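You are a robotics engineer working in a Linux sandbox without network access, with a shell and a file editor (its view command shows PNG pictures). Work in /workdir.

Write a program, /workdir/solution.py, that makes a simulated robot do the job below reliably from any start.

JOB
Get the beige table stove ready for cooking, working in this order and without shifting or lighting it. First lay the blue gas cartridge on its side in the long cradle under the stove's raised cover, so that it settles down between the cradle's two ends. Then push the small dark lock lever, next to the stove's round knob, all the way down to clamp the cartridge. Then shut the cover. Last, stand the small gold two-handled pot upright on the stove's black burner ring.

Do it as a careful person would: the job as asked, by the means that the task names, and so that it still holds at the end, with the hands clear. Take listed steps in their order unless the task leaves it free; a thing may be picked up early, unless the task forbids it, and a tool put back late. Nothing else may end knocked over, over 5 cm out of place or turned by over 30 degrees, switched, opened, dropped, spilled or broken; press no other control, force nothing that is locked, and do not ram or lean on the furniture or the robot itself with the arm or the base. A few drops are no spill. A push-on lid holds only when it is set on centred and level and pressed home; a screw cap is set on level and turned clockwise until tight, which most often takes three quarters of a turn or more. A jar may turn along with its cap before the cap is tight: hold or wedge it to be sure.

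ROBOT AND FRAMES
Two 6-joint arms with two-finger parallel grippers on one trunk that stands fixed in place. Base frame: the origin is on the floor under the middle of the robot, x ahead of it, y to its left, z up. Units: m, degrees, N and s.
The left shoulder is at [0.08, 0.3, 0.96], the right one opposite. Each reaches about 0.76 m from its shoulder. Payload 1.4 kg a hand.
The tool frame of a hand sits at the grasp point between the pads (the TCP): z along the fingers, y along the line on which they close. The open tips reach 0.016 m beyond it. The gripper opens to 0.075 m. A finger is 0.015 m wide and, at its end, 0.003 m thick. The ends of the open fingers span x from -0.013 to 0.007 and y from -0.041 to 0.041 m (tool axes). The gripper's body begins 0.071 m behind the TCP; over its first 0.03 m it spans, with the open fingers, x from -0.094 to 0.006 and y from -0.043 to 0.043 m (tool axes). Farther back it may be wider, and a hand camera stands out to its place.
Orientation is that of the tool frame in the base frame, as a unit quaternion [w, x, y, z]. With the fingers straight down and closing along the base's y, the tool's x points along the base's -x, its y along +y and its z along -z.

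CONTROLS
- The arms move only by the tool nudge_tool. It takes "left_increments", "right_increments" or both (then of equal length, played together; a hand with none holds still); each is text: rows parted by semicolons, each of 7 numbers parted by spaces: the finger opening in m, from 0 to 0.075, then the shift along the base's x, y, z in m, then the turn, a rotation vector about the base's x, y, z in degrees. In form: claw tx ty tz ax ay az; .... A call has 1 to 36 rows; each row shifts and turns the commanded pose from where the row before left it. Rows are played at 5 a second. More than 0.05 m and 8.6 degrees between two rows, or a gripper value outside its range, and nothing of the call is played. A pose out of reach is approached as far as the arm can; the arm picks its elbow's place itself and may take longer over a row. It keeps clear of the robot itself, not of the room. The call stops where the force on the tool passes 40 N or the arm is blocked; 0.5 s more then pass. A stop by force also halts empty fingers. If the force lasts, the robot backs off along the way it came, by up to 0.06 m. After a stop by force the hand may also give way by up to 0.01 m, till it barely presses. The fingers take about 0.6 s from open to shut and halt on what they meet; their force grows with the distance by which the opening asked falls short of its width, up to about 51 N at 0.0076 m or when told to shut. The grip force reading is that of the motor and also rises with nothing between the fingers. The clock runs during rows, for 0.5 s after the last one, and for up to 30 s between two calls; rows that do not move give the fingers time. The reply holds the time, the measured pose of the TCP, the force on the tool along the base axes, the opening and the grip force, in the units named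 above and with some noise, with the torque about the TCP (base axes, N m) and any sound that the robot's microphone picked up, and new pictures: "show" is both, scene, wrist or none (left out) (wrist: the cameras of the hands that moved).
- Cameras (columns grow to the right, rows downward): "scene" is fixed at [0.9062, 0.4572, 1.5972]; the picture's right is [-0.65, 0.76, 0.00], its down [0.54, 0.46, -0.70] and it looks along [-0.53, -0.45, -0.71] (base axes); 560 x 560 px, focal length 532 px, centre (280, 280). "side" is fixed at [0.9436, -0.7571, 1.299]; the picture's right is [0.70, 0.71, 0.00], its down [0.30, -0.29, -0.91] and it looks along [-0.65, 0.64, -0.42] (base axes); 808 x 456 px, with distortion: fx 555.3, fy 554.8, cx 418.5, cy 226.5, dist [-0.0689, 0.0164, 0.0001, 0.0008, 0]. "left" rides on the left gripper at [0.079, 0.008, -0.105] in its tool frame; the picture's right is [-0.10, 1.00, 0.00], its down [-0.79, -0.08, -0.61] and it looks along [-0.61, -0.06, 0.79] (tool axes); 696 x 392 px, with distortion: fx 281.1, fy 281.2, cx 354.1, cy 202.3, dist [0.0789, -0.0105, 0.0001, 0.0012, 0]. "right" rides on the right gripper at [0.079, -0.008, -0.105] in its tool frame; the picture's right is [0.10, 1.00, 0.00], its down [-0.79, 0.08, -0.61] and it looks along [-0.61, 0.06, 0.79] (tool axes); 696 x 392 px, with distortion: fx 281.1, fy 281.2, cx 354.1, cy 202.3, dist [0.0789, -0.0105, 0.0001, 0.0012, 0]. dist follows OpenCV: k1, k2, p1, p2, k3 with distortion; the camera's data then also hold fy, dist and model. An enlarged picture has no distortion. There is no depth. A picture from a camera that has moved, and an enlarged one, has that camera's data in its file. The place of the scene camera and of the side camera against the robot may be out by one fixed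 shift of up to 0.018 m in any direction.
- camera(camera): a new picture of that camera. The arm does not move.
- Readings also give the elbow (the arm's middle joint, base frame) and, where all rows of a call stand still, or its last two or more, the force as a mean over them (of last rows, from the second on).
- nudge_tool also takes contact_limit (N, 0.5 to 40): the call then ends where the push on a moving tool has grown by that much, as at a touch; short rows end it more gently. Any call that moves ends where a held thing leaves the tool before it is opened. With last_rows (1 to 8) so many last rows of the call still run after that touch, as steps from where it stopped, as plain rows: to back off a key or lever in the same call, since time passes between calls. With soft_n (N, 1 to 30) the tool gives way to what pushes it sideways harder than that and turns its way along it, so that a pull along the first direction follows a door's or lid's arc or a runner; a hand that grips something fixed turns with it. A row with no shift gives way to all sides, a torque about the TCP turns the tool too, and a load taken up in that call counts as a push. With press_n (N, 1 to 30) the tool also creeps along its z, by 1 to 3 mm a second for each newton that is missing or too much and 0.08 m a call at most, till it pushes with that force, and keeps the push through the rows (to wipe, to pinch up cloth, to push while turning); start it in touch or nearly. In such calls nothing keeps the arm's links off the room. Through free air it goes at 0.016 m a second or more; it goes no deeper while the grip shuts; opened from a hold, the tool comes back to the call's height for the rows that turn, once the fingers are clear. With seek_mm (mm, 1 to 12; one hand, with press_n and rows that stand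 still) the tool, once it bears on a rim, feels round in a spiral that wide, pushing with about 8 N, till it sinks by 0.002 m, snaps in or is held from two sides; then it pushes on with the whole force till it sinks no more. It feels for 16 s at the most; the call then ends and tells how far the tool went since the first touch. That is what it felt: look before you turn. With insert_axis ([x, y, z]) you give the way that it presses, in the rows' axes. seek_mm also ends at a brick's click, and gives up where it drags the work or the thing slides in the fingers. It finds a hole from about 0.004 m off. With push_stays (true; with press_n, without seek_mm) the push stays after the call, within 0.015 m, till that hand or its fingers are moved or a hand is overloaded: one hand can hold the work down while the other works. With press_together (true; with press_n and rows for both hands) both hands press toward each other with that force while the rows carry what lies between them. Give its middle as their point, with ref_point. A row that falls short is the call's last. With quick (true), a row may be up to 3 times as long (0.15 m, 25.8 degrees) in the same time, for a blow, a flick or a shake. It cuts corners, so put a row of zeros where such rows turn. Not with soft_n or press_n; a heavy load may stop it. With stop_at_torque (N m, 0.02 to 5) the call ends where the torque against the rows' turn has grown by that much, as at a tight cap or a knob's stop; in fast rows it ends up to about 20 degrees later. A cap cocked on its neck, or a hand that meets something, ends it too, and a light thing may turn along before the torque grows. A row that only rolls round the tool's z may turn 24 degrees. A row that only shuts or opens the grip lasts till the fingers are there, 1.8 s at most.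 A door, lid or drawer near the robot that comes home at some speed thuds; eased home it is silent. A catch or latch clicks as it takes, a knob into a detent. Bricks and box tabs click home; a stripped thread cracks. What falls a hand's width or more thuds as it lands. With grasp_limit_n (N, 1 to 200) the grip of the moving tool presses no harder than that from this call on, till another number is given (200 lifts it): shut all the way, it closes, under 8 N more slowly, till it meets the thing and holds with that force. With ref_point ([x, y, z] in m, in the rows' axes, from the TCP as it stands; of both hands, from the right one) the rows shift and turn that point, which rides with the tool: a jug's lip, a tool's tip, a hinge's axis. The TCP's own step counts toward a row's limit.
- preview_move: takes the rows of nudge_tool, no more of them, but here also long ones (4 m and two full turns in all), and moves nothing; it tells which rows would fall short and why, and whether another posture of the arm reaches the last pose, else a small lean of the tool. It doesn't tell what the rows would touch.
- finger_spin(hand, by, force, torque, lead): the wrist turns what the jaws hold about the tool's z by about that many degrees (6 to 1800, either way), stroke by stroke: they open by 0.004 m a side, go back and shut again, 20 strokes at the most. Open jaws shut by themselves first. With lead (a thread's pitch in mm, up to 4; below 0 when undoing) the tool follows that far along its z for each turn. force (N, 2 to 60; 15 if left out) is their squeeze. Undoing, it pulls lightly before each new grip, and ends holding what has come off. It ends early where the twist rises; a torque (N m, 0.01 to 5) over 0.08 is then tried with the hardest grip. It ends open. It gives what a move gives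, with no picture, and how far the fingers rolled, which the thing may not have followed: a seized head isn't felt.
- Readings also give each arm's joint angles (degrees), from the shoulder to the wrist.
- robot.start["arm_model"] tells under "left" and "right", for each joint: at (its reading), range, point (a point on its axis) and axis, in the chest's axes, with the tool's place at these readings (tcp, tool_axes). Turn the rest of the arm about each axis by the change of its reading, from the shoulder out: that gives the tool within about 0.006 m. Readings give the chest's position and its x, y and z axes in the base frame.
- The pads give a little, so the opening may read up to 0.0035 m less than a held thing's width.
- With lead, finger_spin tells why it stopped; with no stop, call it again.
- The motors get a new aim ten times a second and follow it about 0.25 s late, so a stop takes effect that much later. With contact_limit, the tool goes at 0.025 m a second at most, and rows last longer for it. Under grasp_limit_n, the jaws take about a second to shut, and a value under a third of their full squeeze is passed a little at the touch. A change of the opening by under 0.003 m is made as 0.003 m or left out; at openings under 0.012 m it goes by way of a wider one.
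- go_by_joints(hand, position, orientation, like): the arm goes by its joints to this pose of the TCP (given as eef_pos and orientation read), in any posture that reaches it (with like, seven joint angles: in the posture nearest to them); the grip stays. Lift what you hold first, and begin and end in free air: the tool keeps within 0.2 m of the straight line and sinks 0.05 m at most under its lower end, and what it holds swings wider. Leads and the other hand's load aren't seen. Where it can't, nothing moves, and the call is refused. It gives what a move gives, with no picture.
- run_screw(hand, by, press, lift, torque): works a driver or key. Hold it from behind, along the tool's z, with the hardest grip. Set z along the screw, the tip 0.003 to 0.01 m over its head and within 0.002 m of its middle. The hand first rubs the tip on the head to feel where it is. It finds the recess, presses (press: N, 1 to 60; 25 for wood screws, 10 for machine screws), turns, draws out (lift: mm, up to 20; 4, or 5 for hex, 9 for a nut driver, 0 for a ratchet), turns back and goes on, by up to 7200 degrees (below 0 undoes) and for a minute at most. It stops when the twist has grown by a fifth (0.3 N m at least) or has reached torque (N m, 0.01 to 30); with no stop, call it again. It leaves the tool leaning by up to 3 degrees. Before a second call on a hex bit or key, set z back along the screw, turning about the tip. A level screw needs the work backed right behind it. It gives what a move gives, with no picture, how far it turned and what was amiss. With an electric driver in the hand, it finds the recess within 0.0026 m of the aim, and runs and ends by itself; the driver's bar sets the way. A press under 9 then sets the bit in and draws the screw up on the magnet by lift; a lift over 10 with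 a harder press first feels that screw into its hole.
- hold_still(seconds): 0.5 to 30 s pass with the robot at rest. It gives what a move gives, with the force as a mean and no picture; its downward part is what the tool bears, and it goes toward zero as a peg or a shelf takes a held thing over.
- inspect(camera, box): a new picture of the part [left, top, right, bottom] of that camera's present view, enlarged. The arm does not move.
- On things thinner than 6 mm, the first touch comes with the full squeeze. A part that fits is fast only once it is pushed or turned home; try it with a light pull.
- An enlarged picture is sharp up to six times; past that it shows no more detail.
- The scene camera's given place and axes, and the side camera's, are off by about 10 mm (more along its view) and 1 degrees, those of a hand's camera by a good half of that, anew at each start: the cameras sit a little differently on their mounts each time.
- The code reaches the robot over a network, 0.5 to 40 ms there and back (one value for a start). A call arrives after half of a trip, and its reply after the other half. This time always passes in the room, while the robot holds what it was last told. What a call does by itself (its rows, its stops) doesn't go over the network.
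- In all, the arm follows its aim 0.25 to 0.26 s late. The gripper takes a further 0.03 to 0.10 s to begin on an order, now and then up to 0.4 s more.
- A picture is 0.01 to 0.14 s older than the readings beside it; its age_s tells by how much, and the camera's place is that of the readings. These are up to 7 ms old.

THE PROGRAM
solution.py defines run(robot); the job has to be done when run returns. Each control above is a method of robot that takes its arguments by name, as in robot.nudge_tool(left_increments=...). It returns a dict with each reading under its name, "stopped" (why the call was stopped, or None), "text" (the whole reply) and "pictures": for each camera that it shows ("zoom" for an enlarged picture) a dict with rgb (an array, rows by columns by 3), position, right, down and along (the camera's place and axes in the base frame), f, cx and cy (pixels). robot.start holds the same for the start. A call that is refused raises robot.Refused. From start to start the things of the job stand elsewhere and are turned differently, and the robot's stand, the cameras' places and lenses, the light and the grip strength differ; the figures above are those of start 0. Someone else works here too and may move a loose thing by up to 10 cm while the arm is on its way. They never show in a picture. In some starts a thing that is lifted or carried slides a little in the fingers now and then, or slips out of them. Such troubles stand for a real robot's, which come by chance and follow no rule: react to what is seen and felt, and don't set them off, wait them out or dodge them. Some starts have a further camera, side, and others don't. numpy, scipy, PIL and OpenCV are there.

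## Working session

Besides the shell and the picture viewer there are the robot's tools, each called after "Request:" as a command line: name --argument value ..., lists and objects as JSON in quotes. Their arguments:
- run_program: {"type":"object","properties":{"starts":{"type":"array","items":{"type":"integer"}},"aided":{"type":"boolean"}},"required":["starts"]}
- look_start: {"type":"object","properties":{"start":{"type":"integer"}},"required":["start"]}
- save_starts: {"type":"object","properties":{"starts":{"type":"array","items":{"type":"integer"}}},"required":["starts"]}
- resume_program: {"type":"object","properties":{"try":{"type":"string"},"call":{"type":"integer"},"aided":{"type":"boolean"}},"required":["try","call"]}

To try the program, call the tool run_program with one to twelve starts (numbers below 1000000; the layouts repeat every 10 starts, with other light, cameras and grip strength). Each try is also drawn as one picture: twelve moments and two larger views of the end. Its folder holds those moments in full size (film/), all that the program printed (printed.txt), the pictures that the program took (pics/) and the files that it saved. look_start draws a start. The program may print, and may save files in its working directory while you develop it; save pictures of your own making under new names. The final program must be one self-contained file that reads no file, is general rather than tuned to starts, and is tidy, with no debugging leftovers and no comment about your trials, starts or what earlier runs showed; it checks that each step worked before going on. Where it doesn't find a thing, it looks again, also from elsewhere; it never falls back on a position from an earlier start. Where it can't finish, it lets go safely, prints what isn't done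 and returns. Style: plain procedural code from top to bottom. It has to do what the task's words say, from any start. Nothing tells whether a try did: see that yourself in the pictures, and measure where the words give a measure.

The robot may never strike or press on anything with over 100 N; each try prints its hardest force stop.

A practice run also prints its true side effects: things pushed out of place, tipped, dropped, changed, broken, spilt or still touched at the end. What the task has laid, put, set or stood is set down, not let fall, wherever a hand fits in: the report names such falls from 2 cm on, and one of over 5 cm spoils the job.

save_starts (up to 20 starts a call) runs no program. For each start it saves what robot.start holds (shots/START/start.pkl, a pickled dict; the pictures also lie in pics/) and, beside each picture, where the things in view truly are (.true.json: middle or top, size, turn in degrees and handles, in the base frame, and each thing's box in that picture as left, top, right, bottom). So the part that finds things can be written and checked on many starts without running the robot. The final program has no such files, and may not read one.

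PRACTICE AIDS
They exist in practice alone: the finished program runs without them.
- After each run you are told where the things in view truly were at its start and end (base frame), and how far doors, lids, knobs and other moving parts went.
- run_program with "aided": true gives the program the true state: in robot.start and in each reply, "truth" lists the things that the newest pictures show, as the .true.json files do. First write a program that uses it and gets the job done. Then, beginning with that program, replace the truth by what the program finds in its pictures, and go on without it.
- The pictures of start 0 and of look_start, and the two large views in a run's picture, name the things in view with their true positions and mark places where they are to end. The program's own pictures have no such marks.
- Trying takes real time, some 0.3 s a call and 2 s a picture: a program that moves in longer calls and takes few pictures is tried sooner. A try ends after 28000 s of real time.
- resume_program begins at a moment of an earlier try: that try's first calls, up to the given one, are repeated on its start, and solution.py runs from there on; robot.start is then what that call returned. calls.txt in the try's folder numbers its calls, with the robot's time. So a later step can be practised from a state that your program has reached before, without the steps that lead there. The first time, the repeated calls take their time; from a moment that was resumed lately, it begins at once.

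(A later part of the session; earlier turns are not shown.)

```bash
cd /workdir && ls && wc -l src/*.py && cat build.sh && ls runs 2>/dev/null | tail -5; ls -d */ 
```

```text
build.sh
dev
final.py
m0.png
m1.png
mont.py
o1.txt
o2.txt
pics
runs
shots
solution.py
src
src_bak2
src_bak3
start0
tab.py
v.png
w.png
  110 src/a_head.py
  162 src/b_models.py
  292 src/c_vision.py
  203 src/d_arms.py
  207 src/e_looks.py
  140 src/f_hold.py
  152 src/g_can.py
  111 src/h_stove.py
   59 src/i_pot.py
   85 src/z_run.py
 1521 total
#!/bin/bash
cd /workdir; cat src/[a-z]_*.py > final.py
if [ "$1" = final ]; then cp final.py solution.py; else cat final.py $@ dev/wrap.py > solution.py; fi
python3 -m pyflakes final.py 2>/dev/null; python3 -c "import solution" && rm -f log.txt
020_start11
021_start40
021_start41
021_start42
021_start44
dev/
pics/
runs/
shots/
src/
src_bak2/
src_bak3/
start0/
```

```bash
cd /workdir && cat src/a_head.py src/b_models.py src/c_vision.py
```

```text
"""Get the table stove ready: cartridge in, lock lever down, cover shut, pot on the burner ring.

The things are found by laying wire models of them over the camera pictures. The stove is the reference: each
picture of it from a hand's camera tells how far that hand truly is from where its motors read it.
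Poses are 4 x 4 matrices; a twist is a shift in metres and a rotation vector in degrees.
"""
from itertools import product
from types import SimpleNamespace

import cv2
import numpy as np
from scipy.spatial.transform import Rotation

HANDS = ("left", "right")
OPEN = 0.075
UP = np.array([0.0, 0.0, 1.0])

# The stove's frame: origin under its middle, x away from the knob's face, z up.
STOVE_TOP = 0.075
RING = np.array([0.0, 0.048, 0.115])
SEAT = np.array([0.013, -0.1172, 0.049])
HINGE = np.array([0.0, -0.171, 0.075])
LEVER = np.array([-0.150, -0.086, 0.057])
LEVER_TRAVEL = 0.028
COVER_OPEN = 115.0
LOWEST_IN_CRADLE = 0.0625  # the tool's height under which the fingers have no room to open between the walls
OVER_CRADLE = (((-0.11, 0, 0.155), 0), ((-0.1, 0.04, 0.14), -20))  # places from the seat, and headings, to look from

# The cartridge's frame: origin in its middle, x toward its nozzle. The pot's: origin under it, x through a handle.
CAN_RADIUS = 0.033
POT_RADIUS = 0.069
POT_HEIGHT = 0.075

# For each thing: the opening with which the fingers come to it, and the range that they read when they hold it.
OPENING = {"cartridge": OPEN, "pot": 0.045}
GRIPPED = {"cartridge": (0.058, 0.069), "pot": (0.0008, 0.011)}
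NARROW = 0.0685  # the opening that frees the cartridge between the cradle's walls
ASTRIDE = 0.034  # the opening with the cover's edge between the fingers


class Failed(Exception):
    """A try at a step has gone wrong."""


# ---------------------------------------------------------------- poses

def turn(v):
    return cv2.Rodrigues(np.radians(np.asarray(v, float)))[0]


def turn_between(A, B):
    """The rotation vector that takes the axes of pose A to those of pose B."""
    return Rotation.from_matrix(B[:3, :3] @ A[:3, :3].T).as_rotvec(degrees=True)


def frame(R=np.eye(3), p=(0, 0, 0)):
    T = np.eye(4)
    T[:3, :3], T[:3, 3] = R, p
    return T


def apply(T, P):
    return np.asarray(P, float) @ T[:3, :3].T + T[:3, 3]


def shifted(T, d):
    return frame(T[:3, :3], T[:3, 3] + d)


def twisted(T, x, pivot=None):
    """The pose moved by a twist about a pivot, by default its own origin."""
    R, c = turn(x[3:]), T[:3, 3] if pivot is None else pivot
    return frame(R @ T[:3, :3], R @ (T[:3, 3] - c) + c + x[:3])


def relative(A, B):
    """Pose B in the frame A."""
    return np.linalg.solve(A, B)


def heading(d):
    return float(np.degrees(np.arctan2(d[1], d[0])))


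def yawed(yaw, p):
    return frame(turn([0, 0, yaw]), p)


def level(T):
    return yawed(heading(T[:3, 0]), T[:3, 3])


def unrolled(T):
    """The pose turned about its x till its y is level."""
    y = np.cross(UP, T[:3, 0])
    y /= np.linalg.norm(y)
    return frame(np.c_[T[:3, 0], y, np.cross(T[:3, 0], y)], T[:3, 3])


def pointing(p, yaw, tilt=0.0, roll=0.0):
    """A tool pose with the fingers down, their tips leaning by tilt toward yaw and by roll to the left of it."""
    return frame(turn([0, 0, yaw]) @ turn([roll, 0, 0]) @ turn([0, 180 - tilt, 0]), p)


def spread(shift, angle, axes=np.eye(3)):
    """Covariance of a twist from its deviations along and about the given axes."""
    A = np.kron(np.eye(2), axes)
    return A @ np.diag(np.r_[np.broadcast_to(shift, 3), np.broadcast_to(angle, 3)] ** 2) @ A.T


# ---------------------------------------------------------------- shapes

def solid(a, b, dark=False, drawn="abs"):
    """Convex body between the polygons a and b. drawn names the edges to look for: of a, of b, of the sides."""
    a, b = np.array(a, float), np.array(b, float)
    n, i = len(a), np.arange(len(a))
    a2, b2 = np.roll(a, -1, 0), np.roll(b, -1, 0)
    normals = np.vstack([np.cross(a2 - a, b - a), np.cross(a[1] - a[0], a[2] - a[0]),
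                         np.cross(b[1] - b[0], b[2] - b[0])])
    anchors = np.vstack([a, a[0], b[0]])
    normals /= np.linalg.norm(normals, axis=1)[:, None]
    normals *= np.sign(((anchors - (a + b).mean(0) / 2) * normals).sum(1))[:, None]
    return {"a": a, "b": b, "normals": normals, "offsets": (normals * anchors).sum(1), "dark": dark,
            "from": np.vstack([a, b, a]), "to": np.vstack([a2, b2, b]),
            "drawn": np.repeat([c in drawn for c in "abs"], n),
            "faces": np.c_[np.tile(i, 3), np.r_[np.full(n, n), np.full(n, n + 1), (i - 1) % n]]}


def block(x, y, z, T=np.eye(4), **looks):
    corners = [(x[0], y[0]), (x[1], y[0]), (x[1], y[1]), (x[0], y[1])]
    return solid(*[apply(T, [(u, v, zi) for u, v in corners]) for zi in z], **looks)


def drum(r, z, T=np.eye(4), sides=32, **looks):
    t = np.arange(sides) * 2 * np.pi / sides
    return solid(*[apply(T, np.c_[ri * np.cos(t), ri * np.sin(t), np.full(sides, zi)])
                   for ri, zi in zip(np.broadcast_to(r, 2), z)], **looks)


def rod(a, b, r, **looks):
    """A level round bar from a to b."""
    d = np.subtract(b, a)
    return drum(r, (0, np.linalg.norm(d)), yawed(heading(d), a) @ frame(turn([0, 90, 0])), 12, **looks)


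def placed(solids, T):
    return [solid(apply(T, s["a"]), apply(T, s["b"])) for s in solids]


def cover_shape(angle):
    T = frame(turn([angle, 0, 0]), HINGE)
    return [block((-0.135, 0.135), (0.003, 0.097), (0.0153, 0.017), T),
            block((-0.135, 0.135), (0.003, 0.0045), (0.0015, 0.0153), T),
            block((-0.029, 0.029), (0.073, 0.0925), (0.017, 0.032), T, dark=True)]


def lever_shape(down):
    return [block((-0.158, -0.135), (-0.0965, -0.0755), (0.051 - down, 0.056 - down), dark=True)]


def body_shape():
    along_x, ring = turn([0, 90, 0]), frame(p=RING * [1, 1, 0])
    parts = [block((-0.1336, 0.1336), (-0.0717, 0.1666), (0.01, STOVE_TOP)),
             block((-0.135, -0.1124), (-0.1675, -0.0717), (0.01, STOVE_TOP)),
             block((0.1254, 0.135), (-0.1675, -0.0717), (0.01, STOVE_TOP)),
             block((-0.1124, 0.1254), (-0.1675, -0.1628), (0.01, STOVE_TOP)),
             block((-0.1124, 0.1254), (-0.1628, -0.0717), (0.01, 0.016), drawn=""),
             drum(0.1007, (STOVE_TOP, 0.085), ring, 16, dark=True),
             drum(0.036, (0.085, 0.104), ring, 16, drawn=""),
             drum(0.0185, (-0.1447, -0.135), frame(along_x, (0, -0.132, 0.042)), 16, dark=True),
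             block((-0.1565, -0.1447), (-0.136, -0.128), (0.0225, 0.0615), dark=True),
             drum(0.012, (-0.1015, -0.0915), frame(along_x, SEAT * [0, 1, 1]), 12)]
    for k in range(5):
        T = ring @ yawed(72 * k, (0, 0, 0))
        parts += [block((0.0324, 0.1118), (-0.0027, 0.0027), (0.1024, RING[2]), T, dark=True),
                  block((0.097, 0.1118), (-0.0027, 0.0027), (STOVE_TOP, 0.1024), T, dark=True)]
    return parts


def can_shape():
    T = frame(turn([0, 90, 0]))
    return [drum(CAN_RADIUS, (-0.093, 0.043), T), drum(CAN_RADIUS, (0.043, 0.0695), T, drawn="bs"),
            drum((CAN_RADIUS, 0.02), (0.0695, 0.087), T, drawn="bs"), drum(0.015, (0.087, 0.093), T, 16, drawn="bs")]


def pot_shape(handles=True):
    parts = [drum(0.0686, (0.004, 0.072), sides=48, drawn="as"),
             drum(0.072, (0.072, 0.0745), sides=48, drawn="ab"),
             drum(0.0685, (0.0745, POT_HEIGHT), sides=48, drawn="b")]
    for s in (-1, 1) if handles else ():
        path = [(s * x, y, 0.066) for x, y in ((0.063, -0.028), (0.1035, -0.024), (0.1035, 0.024), (0.063, 0.028))]
        parts += [rod(a, b, 0.0043, dark=True, drawn="s") for a, b in zip(path, path[1:])]
    return parts


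def finger_shape(opening):
    """Both fingers and their carriage, in the tool's frame."""
    # At each z: the x of the slanted and of the straight edge, the y of the inner face, and of the outer at each edge.
    cuts = [(0.0145, -0.0055, 0.0063, 0.0001, 0.0027, 0.0027), (-0.009, -0.025, 0.0056, 0.0004, 0.0074, 0.0074),
            (-0.029, -0.0427, 0.0071, 0.0017, 0.011, 0.0137), (-0.058, -0.09, 0.007, 0.002, 0.017, 0.027),
            (-0.07, -0.094, 0.007, 0.002, 0.017, 0.027)]
    parts = [block((-0.094, 0.008), (-0.047, 0.047), (-0.09, -0.058), drawn="")]
    for s in (-1, 1):
        rings = [[(x, s * (opening / 2 + y), z) for x, y in ((x0, y0), (x1, y0), (x1, y2), (x0, y1))]
                 for z, x0, x1, y0, y1, y2 in cuts]
        parts += [solid(a, b, dark=True, drawn=d) for a, b, d in zip(rings, rings[1:], ("as", "s", "", ""))]
    return parts


def wrist_shape():
    """The gripper's motor, and the camera on its stalk."""
    return [drum(0.032, (-0.19, -0.09), frame(p=(-0.044, 0, 0)), 8),
            block((0.066, 0.096), (-0.02, 0.02), (-0.124, -0.094)),
            block((-0.02, 0.07), (-0.012, 0.012), (-0.128, -0.11))]


def hand_shape(opening):
    return finger_shape(opening) + wrist_shape()


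def skin(solids, spacing=0.009):
    """Points all over the sides of the solids."""
    points = []
    for s in solids:
        a, b = s["a"], s["b"]
        for t in np.linspace(0, 1, 2 + int(np.linalg.norm(b - a, axis=1).max() / spacing)):
            ring = a + t * (b - a)
            step = np.roll(ring, -1, 0) - ring
            for corner, d in zip(ring, step):
                n = 1 + int(np.linalg.norm(d) / spacing)
                points.append(corner + d * (np.arange(n) / n)[:, None])
    return np.vstack(points)


def gap(solids, P):
    """A lower bound of the distance between the points and the solids; below 0 where one is inside."""
    return min((P @ s["normals"].T - s["offsets"]).max(1).min() for s in solids)


def wire(solids, spacing=0.004):
    """Points along the solids' edges, each with its direction and the normals of the two faces that meet there."""
    rows = []
    for s in solids:
        d = s["to"] - s["from"]
        length = np.linalg.norm(d, axis=1)
        count = np.maximum(1, np.round(length / spacing)).astype(int)
        e = np.repeat(np.arange(len(d)), count)
        u = np.concatenate([(np.arange(c) + 0.5) / c for c in count])
        e, u = e[s["drawn"][e]], u[s["drawn"][e]]
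        rows.append(np.c_[s["from"][e] + d[e] * u[:, None], (d / length[:, None])[e], s["normals"][s["faces"][e, 0]],
                          s["normals"][s["faces"][e, 1]], np.full(len(e), s["dark"]), (length / count / spacing)[e]])
    a = np.vstack(rows)
    return {"P": a[:, :3], "along": a[:, 3:6], "N1": a[:, 6:9], "N2": a[:, 9:12], "dark": a[:, 12] > 0,
            "weight": np.minimum(a[:, 13], 1.0), "solids": solids}


def hidden(solids, P, eye):
    """Which of the points are covered by one of the solids, seen from eye."""
    covered = np.zeros(len(P), bool)
    for s in solids:
        rate = (eye - P) @ s["normals"].T
        t = (s["offsets"] - 2e-4 - P @ s["normals"].T) / np.where(np.abs(rate) < 1e-12, 1e-12, rate)
        covered |= np.maximum(np.where(rate < 0, t, 0).max(1), 0) < np.minimum(np.where(rate < 0, 1, t).min(1), 1)
    return covered


BODY = body_shape()
CAN = can_shape()
POT = pot_shape()
SHAPES = {"cartridge": CAN, "pot": POT}


# ---------------------------------------------------------------- pictures

def prepare(pic):
    """A view: the picture without distortion, the logarithms of its colours, and its camera's matrix and pose."""
    K = np.array([[pic["f"], 0, pic["cx"] - 0.5], [0, pic.get("fy", pic["f"]), pic["cy"] - 0.5], [0, 0, 1]])
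    rgb = np.ascontiguousarray(pic["rgb"])
    valid = np.ones(rgb.shape[:2], np.uint8)
    if pic.get("dist") is not None:
        maps = cv2.initUndistortRectifyMap(K, np.array(pic["dist"], float), None, K, rgb.shape[1::-1], cv2.CV_32FC1)
        rgb = cv2.remap(rgb, *maps, cv2.INTER_CUBIC, borderMode=cv2.BORDER_REPLICATE)
        valid = cv2.remap(valid, *maps, cv2.INTER_NEAREST)
    u, _, vt = np.linalg.svd(np.c_[pic["right"], pic["down"], pic["along"]])
    return {"log": cv2.GaussianBlur(np.log(rgb.astype(np.float32) + 25), (0, 0), 0.7), "K": K, "kept": {},
            "pose": frame(u @ vt, pic["position"]),
            "valid": cv2.erode(valid, np.ones((7, 7), np.uint8), borderValue=0)}


def project(view, P):
    """Pixels of points in the base frame."""
    c = (P - view["pose"][:3, 3]) @ view["pose"][:3, :3]
    return c[..., :2] / np.maximum(c[..., 2:], 1e-3) * np.diag(view["K"])[:2] + view["K"][:2, 2]


def nearest(view, uv):
    """Row and column of the nearest pixel; the picture's border stands for all that lies outside."""
    h, w = view["valid"].shape
    return np.clip(np.rint(uv[..., 1]), 0, h - 1).astype(int), np.clip(np.rint(uv[..., 0]), 0, w - 1).astype(int)


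def masked(view, solids, T=np.eye(4), grow=5):
    """The view without the pixels that the solids take up."""
    mask = np.zeros_like(view["valid"])
    for s in solids:
        uv = np.clip(project(view, apply(T, s["from"])), -5000, 5000)
        cv2.fillConvexPoly(mask, cv2.convexHull(np.rint(uv).astype(np.int32)), 1)
    return {**view, "valid": view["valid"] * (cv2.dilate(mask, np.ones((2 * grow + 1,) * 2, np.uint8)) == 0)}


def outline(view, model, T, screens=()):
    """The edges of a model at pose T that show in the view: points, pixels, outward normals there, and weights."""
    eye = view["pose"][:3, 3]
    own_eye = apply(np.linalg.inv(T), eye)
    ray = own_eye - model["P"]
    ray /= np.linalg.norm(ray, axis=1)[:, None]
    c1, c2 = (ray * model["N1"]).sum(1), (ray * model["N2"]).sum(1)
    rim = (c1 > 0) != (c2 > 0)
    fold = (c1 > 0.1) & (c2 > 0.1) & ((model["N1"] * model["N2"]).sum(1) < 0.6) & ~model["dark"]
    P = apply(T, model["P"])
    uv = project(view, P)
    i = np.flatnonzero((rim | fold) & (view["valid"][nearest(view, uv)] > 0))
    i = i[~hidden(model["solids"], model["P"][i], own_eye) & ~hidden(screens, P[i], eye)]
    t, out = (project(view, P[i] + 1e-4 * d @ T[:3, :3].T) - uv[i]
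              for d in (model["along"][i], model["N1"][i] + model["N2"][i]))
    n = np.c_[t[:, 1], -t[:, 0]] / (np.linalg.norm(t, axis=1)[:, None] + 1e-12)
    n *= np.where((out * n).sum(1) < 0, -1, 1)[:, None]
    return {"own": model["P"][i], "uv": uv[i], "n": n, "dark": model["dark"][i],
            "weight": model["weight"][i] * np.where(rim[i], 1.0, 0.6)}


def contrast(g):
    """The grey part and the size of a change of colour, in which a change of hue counts double."""
    grey = g.mean(-1)
    return grey, np.sqrt(grey ** 2 + 4 * ((g - grey[..., None]) ** 2).mean(-1))


def find_edges(view, o, reach):
    """For each point of an outline: how far along its normal the likeliest edge is, and how clear."""
    s = np.arange(-reach - 2, reach + 3, dtype=float)
    line = o["uv"][:, None] + s[None, :, None] * o["n"][:, None]
    side = np.c_[-o["n"][:, 1], o["n"][:, 0]][:, None]
    colours = sum(cv2.remap(view["log"], (line + k * side).astype(np.float32), None, cv2.INTER_LINEAR,
                            borderMode=cv2.BORDER_REPLICATE) for k in (-1.5, 0, 1.5)) / 3
    grey, size = contrast((colours[:, 2:] - colours[:, :-2]) / 2)
    size = np.where((grey < 0) & o["dark"][:, None], 0.2 * size, size)
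    core = size[:, 1:-1]
    peak = (core >= size[:, :-2]) & (core > size[:, 2:]) & (view["valid"][nearest(view, line[:, 2:-2])] > 0)
    clear = peak * core / (core + 0.04)
    i, k = np.arange(len(clear)), (clear * np.exp(-0.5 * (s[2:-2] / (0.8 * reach)) ** 2)).argmax(1)
    a, b, c = size[i, k], size[i, k + 1], size[i, k + 2]
    return s[k + 2] + np.clip(0.5 * (a - c) / np.minimum(a - 2 * b + c, -1e-9), -1, 1), clear[i, k]


def match(view, o):
    """The share of an outline that lies on edges of the picture; little of it in view counts against it."""
    if len(o["uv"]) == 0:
        return 0.0
    d, clear = find_edges(view, o, 3)
    return float((clear * o["weight"] * np.exp(-0.5 * (d / 1.2) ** 2)).sum() / (o["weight"].sum() + 4))


def edge_maps(view):
    """Blurred edge strength by the normal's direction: 16 maps for edges that grow lighter, 16 for any."""
    if "edges" not in view["kept"]:
        gx, gy = (cv2.Sobel(view["log"], cv2.CV_32F, dx, 1 - dx, scale=1 / 8) for dx in (1, 0))
        steps = [contrast(gx * float(np.cos(a)) + gy * float(np.sin(a))) for a in np.arange(8) * np.pi / 8]
        maps = []
        for k, (grey, size) in enumerate(steps):
            s = np.maximum(size - 1.5 * steps[(k + 4) % 8][1], 0)
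            s /= s + 0.04
            maps.append([cv2.GaussianBlur(cv2.dilate(m, np.ones((5, 5), np.uint8)), (0, 0), 1.7)
                         for m in (s * (grey > 0), s * (grey < 0), s)])
        view["kept"]["edges"] = np.array([m[kind] for kind in (0, 1, 2, 2) for m in maps])
    return view["kept"]["edges"]


def rough_match(view, o, T, twists, pivot):
    """For many twists of pose T at once, how well the outline then meets edges of the picture."""
    k = np.linspace(0, len(o["uv"]) - 1, min(len(o["uv"]), 220)).astype(int)
    channel = np.rint(np.arctan2(o["n"][k, 1], o["n"][k, 0]) * 8 / np.pi).astype(int) % 16 + 16 * ~o["dark"][k]
    P, weight = apply(T, o["own"][k]) - pivot, o["weight"][k] * (1 + o["dark"][k])
    scores = []
    for x in np.array_split(twists, 1 + len(twists) // 2000):
        R = Rotation.from_rotvec(x[:, 3:], degrees=True).as_matrix()
        row, col = nearest(view, project(view, P @ R.transpose(0, 2, 1) + pivot + x[:, None, :3]))
        scores.append((edge_maps(view)[channel, row, col] * view["valid"][row, col]) @ weight)
    return np.concatenate(scores) / weight.sum()


def refine(view, model, T, cov, pivot=None, x=np.zeros(6), screens=(), reaches=(10, 7, 5, 4, 3, 3)):
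    """The twist of pose T, near x and likely under cov, that lays the model's edges on those of the picture."""
    prior = information = np.linalg.inv(cov)
    for reach in reaches:
        o = outline(view, model, twisted(T, x, pivot), screens)
        if len(o["uv"]) < 12:
            break
        d, clear = find_edges(view, o, reach)
        aim = o["uv"] + o["n"] * d[:, None]

        def miss(y):
            return ((project(view, apply(twisted(T, y, pivot), o["own"])) - aim) * o["n"]).sum(1)

        for _ in range(3):
            r = miss(x)
            J = np.array([(miss(x + e) - r) / e.sum() for e in np.diag([1e-5] * 3 + [1e-3] * 3)]).T
            weight = 0.1 * clear * o["weight"] / (1 + (r / (0.3 * reach)) ** 2)
            information = J.T @ (J * weight[:, None]) + prior
            x = x - np.linalg.solve(information, J.T @ (weight * r) + prior @ x)
    pose = twisted(T, x, pivot)
    o = outline(view, model, pose, screens)
    return SimpleNamespace(pose=pose, twist=x, cov=np.linalg.inv(information), score=match(view, o),
                           seen=float(o["weight"].sum()), odd=float(np.sqrt(x @ prior @ x)))


def best_few(scores, places, count, apart):
    """Indices of the best scores whose places lie apart from each other."""
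    scores, found = np.array(scores, float), []
    while len(found) < count and np.isfinite(scores.max()):
        found.append(int(scores.argmax()))
        scores[np.linalg.norm(places - places[found[-1]], axis=1) < apart] = -np.inf
    return found


def align(view, model, T, cov, pivot=None, screens=(), tries=4):
    """Like refine, from the best of many twists drawn from cov."""
    pivot = T[:3, 3] if pivot is None else pivot
    starts = [np.zeros(6)]
    o = outline(view, model, T, screens)
    if len(o["uv"]) >= 12:
        twists = 1.4 * np.random.default_rng(0).standard_normal((6000, 6)) @ np.linalg.cholesky(cov).T
        middle = apply(T, o["own"].mean(0)) - pivot
        places = project(view, pivot + middle + twists[:, :3] + np.cross(np.radians(twists[:, 3:]), middle))
        starts += [twists[i] for i in best_few(rough_match(view, o, T, twists, pivot), places, tries, 5)]
    fits = [refine(view, model, T, cov, pivot, x, screens) for x in starts]
    return max(fits, key=lambda fit: fit.score * (fit.seen + 1) ** 0.3 / (1 + 0.003 * fit.odd ** 2))


def mean_over(view, image, P):
    """The mean of an image over each set of points, and the share of them that is in view."""
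    row, col = nearest(view, project(view, P))
    ok = view["valid"][row, col] > 0
    return (image[row, col] * ok).sum(-1) / np.maximum(ok.sum(-1), 1), ok.mean(-1)


def grid(middle, reach, step):
    x, y = np.meshgrid(*[np.arange(-r, r + 1e-9, step) for r in np.broadcast_to(reach, 2)])
    return np.c_[x.ravel(), y.ravel(), np.zeros(x.size)] + middle


def blueness(view):
    r, g, b = cv2.split(cv2.GaussianBlur(view["log"], (0, 0), 1.5))
    return np.clip((g + b) / 2 - r - np.maximum(g - b - 0.25, 0), -0.45, 0.25)


def goldness(view):
    r, g, b = cv2.split(cv2.GaussianBlur(view["log"], (0, 0), 1.5))
    return np.clip(g - b - np.maximum(r - g - 0.25, 0) - 2 * np.maximum(g - r, 0), 0.2, 0.75)


def golden(view, T):
    """Whether the picture has the pot's colour where a pot at this pose would be."""
    return mean_over(view, goldness(view), apply(T, grid(POT_HEIGHT * UP, 0.045, 0.009)))[0] > 0.42


def can_colour(view, blue, middles, axes):
    """How much bluer than their surroundings the labels of cartridges at these places would be."""
    across = np.cross(axes, middles - view["pose"][:3, 3])
    across *= CAN_RADIUS / np.linalg.norm(across, axis=1)[:, None]
    label = np.array(list(product(np.linspace(-0.08, 0.032, 6), (-0.7, 0, 0.7))))
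    around = np.array(list(product(np.linspace(-0.08, 0.057, 6), (-1.4, 1.4))) + [(-0.125, 0), (0.09, 0), (0.115, 0)])
    (inner, share), (outer, outer_share) = (
        mean_over(view, blue, middles[:, None] + axes[:, None] * p[:, :1] + across[:, None] * p[:, 1:])
        for p in (label, around))
    return np.where((share > 0.3) & (outer_share > 0.2), (inner - outer) * np.sqrt(share), 0)


def median_colour(view, P, screens=()):
    """The median redness and blueness at those of the points that show; not numbers if too few do."""
    row, col = nearest(view, project(view, P))
    ok = (view["valid"][row, col] > 0) & ~hidden(screens, P, view["pose"][:3, 3])
    if ok.mean() < 0.2:
        return np.full(2, np.nan)
    return np.median(view["log"][row[ok], col[ok]] @ np.array([[1, 0, 0], [-1, 0.5, 0.5]]).T, axis=0)


def can_surface(view, T, start, end, screens):
    """The colour of a stretch of a cartridge's side."""
    eye = apply(np.linalg.inv(T), view["pose"][:3, 3])
    angles = np.arctan2(eye[2], eye[1]) + np.radians(np.arange(-40, 41, 10))
    P = [(x, CAN_RADIUS * np.cos(a), CAN_RADIUS * np.sin(a)) for x in np.arange(start, end, 0.003) for a in angles]
    return median_colour(view, apply(T, P), screens)


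def fit_can(view, T, cov, screens, tries=4):
    """Align a cartridge. The cream band between its label and its nozzle tells its ends apart: band is 1 where
    that shows in its place, -1 where it doesn't, and 0 where the place is out of sight."""
    fit = align(view, wire(CAN, 0.003), T, cov, None, screens, tries)
    step = (can_surface(view, fit.pose, 0.048, 0.065, screens) - can_surface(view, fit.pose, 0.012, 0.038, screens))[0]
    fit.band = int(step > 0.22) - int(step <= 0.22)
    return fit


def search_can(view, middle, reach, screens, on_table):
    """The best fit of a cartridge that lies with its middle at the height of the given point and near it, or None."""
    blue, bare = blueness(view), masked(view, screens, grow=2) if on_table else view
    spots, yaws = grid(middle, reach, 0.01), np.arange(0, 360, 10)
    axes = np.c_[np.cos(np.radians(yaws)), np.sin(np.radians(yaws)), 0 * yaws]
    scores = np.concatenate([can_colour(bare, blue, spots, np.tile(a, (len(spots), 1))) for a in axes])
    spots, axes = np.tile(spots, (len(axes), 1)), np.repeat(axes, len(spots), 0)
    fits = []
    for i in best_few(scores, spots - 0.025 * axes, 4, 0.035):
        T = yawed(heading(axes[i]), spots[i])
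        for U in (T, T @ yawed(180, (-0.05, 0, 0))) if scores[i] > max(0.08, 0.5 * scores.max()) else ():
            cov = spread((0.016, 0.007, 0.007 if on_table else 0.012), (0.1, 1 if on_table else 8, 6), U[:3, :3])
            fit = fit_can(view, U, cov, screens, 3)
            table = median_colour(bare, grid(middle - CAN_RADIUS * UP, 0.2, 0.01))
            darker, bluer = (can_surface(view, fit.pose, -0.085, 0.037, screens) - table) * [-1, 1]
            fit.merit = fit.score + 0.2 * fit.band + 0.3 * min(bluer, 0.5) + 0.3 * min(darker, 0.4)
            fit.sure = fit.band > 0 and fit.score > 0.45 and fit.merit > 0.85
            if fit.score > 0.36 and fit.seen > 40 and bluer > 0.15 and fit.merit > 0.6:
                fits.append(fit)
    return max(fits, key=lambda fit: fit.merit, default=None)


def search_pot(view, middle, reach, screens, on_table):
    """The best fit of a pot that stands at the height of the given point and near it, or None."""
    gold, spots = goldness(view), grid(middle, reach, 0.008)
    t = np.arange(16) * np.pi / 8
    circle = np.c_[np.cos(t), np.sin(t), 0 * t]
    inner, share = mean_over(view, gold, spots[:, None] + np.vstack([0.03 * circle, 0.058 * circle]) + POT_HEIGHT * UP)
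    outer = mean_over(view, gold, spots[:, None] + 0.09 * circle + POT_HEIGHT * UP)[0]
    scores = np.where(share > 0.3, (inner - outer) * np.sqrt(share), 0)
    bowl, whole, fits = wire(pot_shape(handles=False), 0.003), wire(POT, 0.003), []
    handles = wire(POT[len(bowl["solids"]):], 0.003)
    for i in best_few(scores, spots, 3, 0.03):
        if scores[i] > max(0.06, 0.6 * scores.max()):
            cov = spread((0.01, 0.01, 0.006), (1, 1, 0.1)) if on_table else spread(0.01, (8, 8, 0.1))
            T = align(view, bowl, frame(p=spots[i]), cov, None, screens, 3).pose
            cover = list(screens) + placed(bowl["solids"], T)
            turns = [T @ yawed(yaw, (0, 0, 0)) for yaw in range(0, 180, 3)]
            T = max(turns, key=lambda U: match(view, outline(view, handles, U, cover)))
            fit = refine(view, whole, T, spread(0.003, (1, 1, 3)), screens=screens, reaches=(5, 4, 3))
            fit.merit = fit.score + 0.5 * scores[i]
            fit.sure = fit.score > 0.45 and fit.merit > 0.63 and golden(view, fit.pose)
            if fit.score > 0.3 and fit.seen > 60:
                fits.append(fit)
    return max(fits, key=lambda fit: fit.merit, default=None)


def search_stove(view, middle, reach, shape):
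    """The best fit of the stove anywhere near the given point, its knob toward the robot, or None."""
    model, guesses = wire(shape), []
    whole = {**view, "valid": np.ones_like(view["valid"])}
    shifts = np.vstack([grid((0, 0, z), reach, 0.008) for z in (-0.05, 0, 0.05)])
    for yaw in range(-42, 43, 6):
        T = yawed(yaw, middle)
        scores = rough_match(view, outline(whole, model, T), T, np.c_[shifts, 0 * shifts], T[:3, 3])
        guesses += [(scores[i], shifted(T, shifts[i])) for i in best_few(scores, shifts, 2, 0.03)]
    guesses.sort(key=lambda guess: -guess[0])
    fits = [align(view, model, T, spread((0.015, 0.015, 0.02), (0.7, 0.7, 2)), tries=2) for _, T in guesses[:4]]
    return max((fit for fit in fits if fit.score > 0.38 and fit.seen > 200), key=lambda fit: fit.score, default=None)
```

```bash
cd /workdir && cat src/d_arms.py src/e_looks.py
```

```text
# ---------------------------------------------------------------- arms

# Covariance of a hand's errors before it has seen the stove: six joint offsets and a free twist.
UNCHECKED = np.diag(np.r_[0.5, 0.6, 0.8, 2, 2, 2, [0.015] * 3, 1, 1, 1] ** 2)


def new_hand(start, name):
    """A hand's state: its arm's geometry, what is known of its errors, and what it holds."""
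    m = start["arm_model"][name]
    keep = [i for i, (low, high) in enumerate(m["range"]) if high > low]
    chest = frame(np.array(start["chest axes"]).T, start["chest position"])
    axes = np.array(m["axis"], float)[keep] @ chest[:3, :3].T
    u, _, vt = np.linalg.svd(np.array(m["tool_axes"]).T)
    return SimpleNamespace(
        name=name, keep=keep, home=np.array(m["at"], float)[keep], range=np.array(m["range"], float)[keep],
        axes=axes / np.linalg.norm(axes, axis=1)[:, None], points=apply(chest, np.array(m["point"])[keep]),
        tool=chest @ frame(u @ vt, m["tcp"]), opening=OPEN, held=None, grip=None, mount=None, looked=None,
        error=np.zeros(12), cov=UNCHECKED.copy())


def forward(hand, q):
    """The tool's pose at these joint angles, the joints' places, and the tool's twist per degree of each."""
    R, t, axes, points = np.eye(3), np.zeros(3), [], []
    for axis, point, angle in zip(hand.axes, hand.points, q - hand.home):
        axes.append(R @ axis)
        points.append(R @ point + t)
        Q = turn(axis * angle)
        t, R = t + R @ (point - Q @ point), R @ Q
    T, axes, points = frame(R, t) @ hand.tool, np.array(axes), np.array(points)
    return T, points, np.c_[np.radians(np.cross(axes, T[:3, 3] - points)), axes].T


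def error_map(hand, q):
    """Maps the hand's errors, an offset for each joint and a free twist, to its twist away from where it is read."""
    return np.c_[forward(hand, q)[2], np.eye(6)]


def truly_at(hand, q):
    T, points, J = forward(hand, q)
    return twisted(T, J @ hand.error[:6] + hand.error[6:]), points, J


def inverse(hand, T):
    """The joint angles that truly bring the tool to T, whatever their ranges; None if it is too far."""
    q, scale = hand.home.copy(), np.r_[1, 1, 1, [0.0035] * 3]
    for _ in range(30):
        now, _, J = truly_at(hand, q)
        miss, J = np.r_[T[:3, 3] - now[:3, 3], turn_between(now, T)] * scale, J * scale[:, None]
        if np.linalg.norm(miss) < 2e-4:
            return (q + 180) % 360 - 180
        step = np.linalg.solve(J.T @ J + 3e-8 * np.eye(6), J.T @ miss)
        q += step * np.minimum(1, 25 / np.r_[[np.abs(step[:5]).max()] * 5, 1])
    return None


def slack(hand, T):
    """Degrees that the joints have to spare at this pose, the elbow's counted from nearly straight."""
    q = inverse(hand, T)
    if q is None:
        return -90.0
    return float(min((q - hand.range[:, 0]).min(), (hand.range[:, 1] - q).min(), (q[2] - 28) / 2))


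def joints(w, hand):
    return np.array(w.now[hand.name + "_joint angles"], float)[hand.keep]


def width(w, hand):
    return float(w.now[hand.name + "_gripper_width"])


def read_pose(w, hand):
    a, b, c, d = w.now[hand.name + "_orientation"]
    return frame(Rotation.from_quat([b, c, d, a]).as_matrix(), w.now[hand.name + "_eef_pos"])


def tool_pose(w, hand):
    """Where the tool truly is, as far as is known."""
    return twisted(read_pose(w, hand), error_map(hand, joints(w, hand)) @ hand.error)


def outward(hand, p):
    """The level direction from the shoulder to a point, and the distance."""
    d = (p - hand.points[0]) * [1, 1, 0]
    return d / np.linalg.norm(d), np.linalg.norm(d)


# ---------------------------------------------------------------- moves

def play(w, hand, rows, **options):
    """Play twists as rows; True if they all ran."""
    lines = ["%.4f " % hand.opening + " ".join("%.5f" % v for v in row) for row in rows]
    for i in range(0, len(lines), 36):
        w.now = w.robot.nudge_tool(**{hand.name + "_increments": ";".join(lines[i:i + 36])}, **options)
        if w.now["stopped"]:
            return False
    return True


def rows_along(poses, step):
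    rows = []
    for A, B in zip(poses, poses[1:]):
        x = np.r_[B[:3, 3] - A[:3, 3], turn_between(A, B)]
        n = 1 + int(max(np.linalg.norm(x[:3]) / step, np.linalg.norm(x[3:]) / 8.4))
        rows += [x / n] * n
    return rows


def straight(w, hand, *poses, step=0.015, **options):
    """Move the tool in straight lines through these poses."""
    q = inverse(hand, poses[-1])
    error = error_map(hand, joints(w, hand) if q is None else q) @ hand.error
    return play(w, hand, rows_along([read_pose(w, hand)] + [twisted(T, -error) for T in poses], step), **options)


def settle(w, hand, T, within=0.002, tries=3):
    """Go to a pose nearby and make up for the joints' friction. Where something is in the way, ease off."""
    for attempt in range(tries):
        before = tool_pose(w, hand)
        miss = T[:3, 3] - before[:3, 3]
        if np.linalg.norm(miss) < within and np.linalg.norm(turn_between(before, T)) < 1.2:
            return
        if not straight(w, hand, T):
            return
        stuck = attempt and np.linalg.norm(T[:3, 3] - tool_pose(w, hand)[:3, 3]) > max(0.009, 0.8 * np.linalg.norm(miss))
        if stuck or (miss[2] < 0 and w.now[hand.name + "_wrist_force"][2] > 13):
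            play(w, hand, rows_along([np.eye(4), frame(p=-1.5 * miss)], 0.015))
            return


def set_grip(w, hand, opening, **options):
    hand.opening = float(np.clip(opening, 0, OPEN))
    play(w, hand, np.zeros((3, 6)), **options)


def stove_shape(w):
    return BODY + cover_shape(w.cover) + lever_shape(w.lever)


def loose_things(w, but=None):
    """The shapes of the cartridge and the pot where they were last seen, unless a hand holds them."""
    held = [hand.held for hand in w.hands.values()]
    return [s for name, T in w.things.items() if name != but and name not in held and T is not None
            for s in placed(SHAPES[name], T)]


def obstacles(w):
    """The known things, and the space over the table behind the stove's back edge, where others may stand."""
    table, behind = block((-2, 2), (-2, 2), (-0.05, 0)), block((0.15, 2), (-2, 2), (-0.05, 0.065))
    return placed(stove_shape(w) + [table], w.stove) + loose_things(w), placed([behind], w.stove)


def over_stove(w, p, margin=0.0):
    x, y, _ = apply(np.linalg.inv(w.stove), p)
    return abs(x) < 0.135 + margin and abs(y) < 0.168 + margin


def hand_points(w, hand):
    held = [apply(hand.grip, skin(SHAPES[hand.held], 0.015))] if hand.held else []
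    return np.vstack([skin(hand_shape(max(width(w, hand), 0 if hand.held else hand.opening)))] + held)


def within_reach(hand, T):
    """The pose, drawn toward the shoulder if that brings it within the arm's reach."""
    poses = (shifted(T, -pull * outward(hand, T[:3, 3])[0]) for pull in np.arange(0, 0.2, 0.015))
    return next((U for U in poses if slack(hand, U) > 3), T)


def travel(w, hand, goal):
    """Go through free air to a pose, over the things in the way."""
    start, points, groups = tool_pose(w, hand), hand_points(w, hand), obstacles(w)
    step = 0.022 if hand.held else 0.035
    if slack(hand, goal) < 0:
        raise Failed("the %s hand can't reach the place" % hand.name)
    wanted = np.array([min(0.02, *(gap(solids, apply(T, points)) - 0.003 for T in (start, goal))) for solids in groups])
    ways = [[]]
    for height in (0.11, 0.14, 0.18, 0.21):
        a, b = (within_reach(hand, shifted(T, max(0, w.stove[2, 3] + height - apply(T, points)[:, 2].min()) * UP))
                for T in (start, goal))
        ways += [way for way in ([a], [b], [a, b]) if all(slack(hand, T) > 0 for T in way)]
    best, path = -np.inf, None
    for way in ways:
        corners = [joints(w, hand)] + [inverse(hand, T) for T in way + [goal]]
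        qs = corners[:1]
        for q in corners[1:]:
            far = np.linalg.norm(forward(hand, q)[0][:3, 3] - forward(hand, qs[-1])[0][:3, 3])
            qs += list(np.linspace(qs[-1], q, 2 + int(max(1.15 * far / step, np.abs(q - qs[-1]).max() / 7)))[1:])
        swept = np.vstack([apply(truly_at(hand, a + t * (b - a))[0], points)
                           for a, b in zip(qs, qs[1:]) for t in (0.33, 0.67, 1)])
        room = np.array([gap(solids, swept) for solids in groups])
        spare = (room - wanted).min()
        if spare > best and room[0] >= min(wanted[0], 0.004):
            best, path = spare, qs
        if spare >= 0:
            break
    if path is None:
        raise Failed("the %s hand has no free way" % hand.name)
    if not play(w, hand, rows_along([forward(hand, q)[0] for q in path], 0.049)):
        if hand.held:
            feel_grip(w, hand)
        raise Failed("the %s hand was stopped on its way" % hand.name)


# ---------------------------------------------------------------- looking

def hand_picture(w, hand):
    """A view from the hand at rest; its pose is still the one that came with the picture."""
    play(w, hand, np.zeros((1, 6)), show="wrist")
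    reply = w.now if hand.name in w.now.get("pictures", {}) else w.robot.camera(camera=hand.name)
    return prepare(reply["pictures"][hand.name])


def calibrate(w, hand):
    """Find the camera's seat on the hand from where it sees the fingers, at two openings; True if both agree."""
    mounts, scores = [], []
    for opening in (0.04, OPEN):
        set_grip(w, hand, opening)
        view, T = hand_picture(w, hand), read_pose(w, hand)
        fit = align(view, wire(finger_shape(width(w, hand)), 0.002), T,
                    spread((0.005, 0.005, 0.008), 0.3, view["pose"][:3, :3]), view["pose"][:3, 3], tries=8)
        mounts.append(relative(fit.pose, view["pose"]))
        scores.append(fit.score)
    hand.mount = mounts[int(np.argmax(scores))]
    agree = np.linalg.norm(mounts[0][:3, 3] - mounts[1][:3, 3]) < 0.003
    if agree:
        hand.mount[:3, 3] = (mounts[0][:3, 3] + 2 * mounts[1][:3, 3]) / 3
    return agree and min(scores) > 0.4


def look(w, hand):
    """A view from the hand without its fingers. Where the stove shows, that corrects the hand's pose."""
    view = hand_picture(w, hand)
    T, H = tool_pose(w, hand), error_map(hand, joints(w, hand))
    view["pose"] = T @ hand.mount
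    view = masked(view, finger_shape(width(w, hand)), T)
    if hand.looked is not None:
        way = np.linalg.norm(T[:3, 3] - hand.looked[:3, 3]) + 0.002 * np.linalg.norm(turn_between(hand.looked, T))
        hand.cov[6:, 6:] += spread(0.0015 + 0.015 * way, 0.4 + 2 * way)
    hand.looked, cov = T, H @ hand.cov @ H.T
    bare = masked(view, SHAPES[hand.held], T @ hand.grip, 8) if hand.held else view
    fit = align(bare, wire(stove_shape(w)), w.stove, cov, T[:3, 3], loose_things(w))
    view["anchored"] = fit.score > 0.36 and fit.seen > 40 and fit.odd < 7
    if view["anchored"]:
        gain = hand.cov @ H.T @ np.linalg.inv(cov)
        hand.error = hand.error - gain @ fit.twist
        hand.cov = hand.cov - gain @ (cov - fit.cov) @ gain.T
        view["pose"] = tool_pose(w, hand) @ hand.mount
    elif fit.seen > 250:
        w.stove_in_doubt = True
        raise Failed("the stove doesn't show where it should")
    return view


def room_view(w, camera):
    """A view from a fixed camera without the arms, its pose corrected by the stove if that is known."""
    view = prepare(w.robot.camera(camera=camera)["pictures"][camera])
    cube = 0.03 * np.array([[1, 1, 1], [-1, 1, -1], [-1, -1, 1], [1, -1, -1]])
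    for hand in w.hands.values():
        T, points, _ = truly_at(hand, joints(w, hand))
        links = [solid(a + cube, b + cube) for a, b in zip(points[1:], points[2:])]
        view = masked(masked(view, links), hand_shape(width(w, hand)), T, 2)
    if not w.stove_in_doubt:
        fit = align(view, wire(stove_shape(w)), w.stove, spread(0.015, 1.0), view["pose"][:3, 3], loose_things(w))
        if fit.score > 0.38 and fit.seen > 100:
            view["pose"] = w.stove @ relative(fit.pose, view["pose"])
    return view


def viewpoint(w, hand, target, swing=0.0):
    """A high pose from which the hand's camera sees the target clear of the fingers."""
    out = outward(hand, target)[0]
    ahead = turn([0, 0, swing]) @ out
    for height, tilt in product((0.27, 0.24), (22, 16, 10, 28, 34, 40, 48)):
        T = pointing(target * [1, 1, 0] + (w.stove[2, 3] + height) * UP, heading(ahead), tilt)
        eye = apply(T, hand.mount[:3, 3])
        back = (eye[2] - target[2]) * np.tan(np.radians(tilt + 19)) - (target - eye) @ ahead
        T = shifted(T, -back * ahead)
        if outward(hand, T[:3, 3])[1] > 0.19 and slack(hand, T) > 4:
            return T
    return pointing(hand.points[0] * [1, 1, 0] + 0.22 * out + (w.stove[2, 3] + 0.24) * UP, heading(out), 8)


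def side_of(hand):
    return np.sign(hand.points[0][1])


def park(w, hand, swing=10, reach=0.21, height=0.26, tilt=20):
    """Take the hand to a high place in front of its shoulder, beside the stove."""
    yaw = swing * side_of(hand)
    place = hand.points[0] * [1, 1, 0] + turn([0, 0, yaw]) @ [reach, 0, w.stove[2, 3] + height]
    travel(w, hand, pointing(place, yaw, tilt))


def find_stove(w):
    """Search the fixed cameras' pictures for the stove, then those of the hands."""
    middle = np.array([0.5, 0.0, w.robot.start["chest position"][2] - 0.18])
    for camera in w.cameras * 2 + list(HANDS):
        if camera in HANDS:
            hand = w.hands[camera]
            if not hand.held:
                out = outward(hand, middle)[0]
                back_off(w, hand)
                straight(w, hand, pointing(hand.points[0] * [1, 1, 0] + 0.25 * out + (middle[2] + 0.28) * UP,
                                           heading(out), 35), step=0.025)
            view = masked(hand_picture(w, hand), finger_shape(width(w, hand)), read_pose(w, hand), 20)
        else:
            view = room_view(w, camera)
        fit = search_stove(view, middle, (0.2, 0.25), stove_shape(w))
        if fit is not None:
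            w.stove, w.stove_in_doubt = level(fit.pose), False
            for hand in w.hands.values():
                hand.error, hand.cov = np.zeros(12), UNCHECKED.copy()
            return
    raise Failed("the stove isn't to be seen")


def search(w, name, view, middle, reach, height=0.0):
    """The best fit in a view of the cartridge or the pot with its underside at that height over the table, or None."""
    middle = middle * [1, 1, 0] + (w.stove[2, 3] + height + (CAN_RADIUS if name == "cartridge" else 0)) * UP
    screens = placed(stove_shape(w), w.stove) + loose_things(w, name)
    fit = (search_can if name == "cartridge" else search_pot)(view, middle, reach, screens, height == 0)
    if fit is not None and height == 0:
        ray = fit.pose[:3, 3] - view["pose"][:3, 3]
        fit.pose = shifted(level(fit.pose), ray * (middle[2] - fit.pose[2, 3]) / ray[2])
    return fit


def note(w, name, T):
    """Note a thing's pose. It counts as level unless it clearly leans."""
    T = unrolled(T) if name == "cartridge" else T
    w.things[name] = level(T) if T[2, 2] > np.cos(np.radians(4)) else T


def lose(w, name, near):
    """Note that a thing isn't where it was thought to be."""
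    w.things[name], w.last[name] = None, near[:3, 3]


def inspect_table(w, hand, name, place, reach):
    """Search round a place on the table from the hand; what is in doubt gets more looks from other sides."""
    side = side_of(hand)
    for swing in (0, -30, 30):
        x, y, _ = apply(np.linalg.inv(w.stove), place)
        beside = apply(w.stove, (x, side * max(side * y, 0.35 if swing == 0 else 0.29), 0))
        travel(w, hand, viewpoint(w, hand, beside, side * swing))
        fit = search(w, name, look(w, hand), place, reach)
        if fit is None:
            return False
        if fit.sure:
            note(w, name, fit.pose)
            return True
        place, reach = fit.pose[:3, 3], 0.1
    return False


def inspect_stove(w, hand, name):
    """Search the stove's top and its cradle from the hand, for a thing that has fallen there."""
    place = apply(w.stove, SEAT if name == "cartridge" else RING)
    heights = (0.02, 0.045, STOVE_TOP, RING[2]) if name == "cartridge" else (0.05, 0.085, RING[2])
    for swing in (0, -25, 25):
        travel(w, hand, viewpoint(w, hand, place, side_of(hand) * swing))
        view = look(w, hand)
        fits = [search(w, name, view, place, (0.16, 0.22), height) for height in heights]
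        fits = [fit for fit in fits if fit is not None and over_stove(w, fit.pose[:3, 3], 0.06)]
        if not fits:
            return False
        fit = max(fits, key=lambda fit: fit.merit)
        if fit.sure:
            note(w, name, fit.pose)
            return True
        place = fit.pose[:3, 3]
    return False


def locate(w, hand, name):
    """Find a thing: near its last place, where a fixed camera suggests, or anywhere on the hand's side."""
    hand.opening = OPEN
    if name in w.last:
        if over_stove(w, w.last[name], 0.02) and inspect_stove(w, hand, name):
            return
        if inspect_table(w, hand, name, w.last[name], 0.2):
            return
        if over_stove(w, w.last[name], 0.1) and inspect_stove(w, hand, name):
            return
    places = [apply(w.stove, (x, side_of(hand) * y, 0)) for x, y in ((0, 0.35), (-0.05, 0.55), (0.15, 0.4))]
    park(w, hand)
    for camera in w.cameras:
        fit = search(w, name, room_view(w, camera), places[0], 0.3)
        if fit is not None and inspect_table(w, hand, name, fit.pose[:3, 3], 0.15):
            return
    if not (any(inspect_table(w, hand, name, place, 0.28) for place in places) or inspect_stove(w, hand, name)):
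        raise Failed("the %s isn't to be seen" % name)


def follow(w, hand, name):
    """Look whether a thing is still where it was, and note its place anew. False if it isn't."""
    view, T = look(w, hand), w.things[name]
    screens = placed(stove_shape(w), w.stove)
    if name == "cartridge":
        fit = fit_can(view, T, spread((0.006, 0.004, 0.004), (0.1, 1.5, 2), T[:3, :3]), screens)
        there = fit.band >= 0 or fit.score > 0.55
    else:
        fit = align(view, wire(POT, 0.003), T, spread(0.004, (1, 1, 2)), None, screens)
        there = golden(view, fit.pose) or fit.score > 0.5
    there = there and fit.score > 0.38 and fit.seen > 25 and fit.odd < 6
    if there:
        note(w, name, fit.pose)
    return there
```

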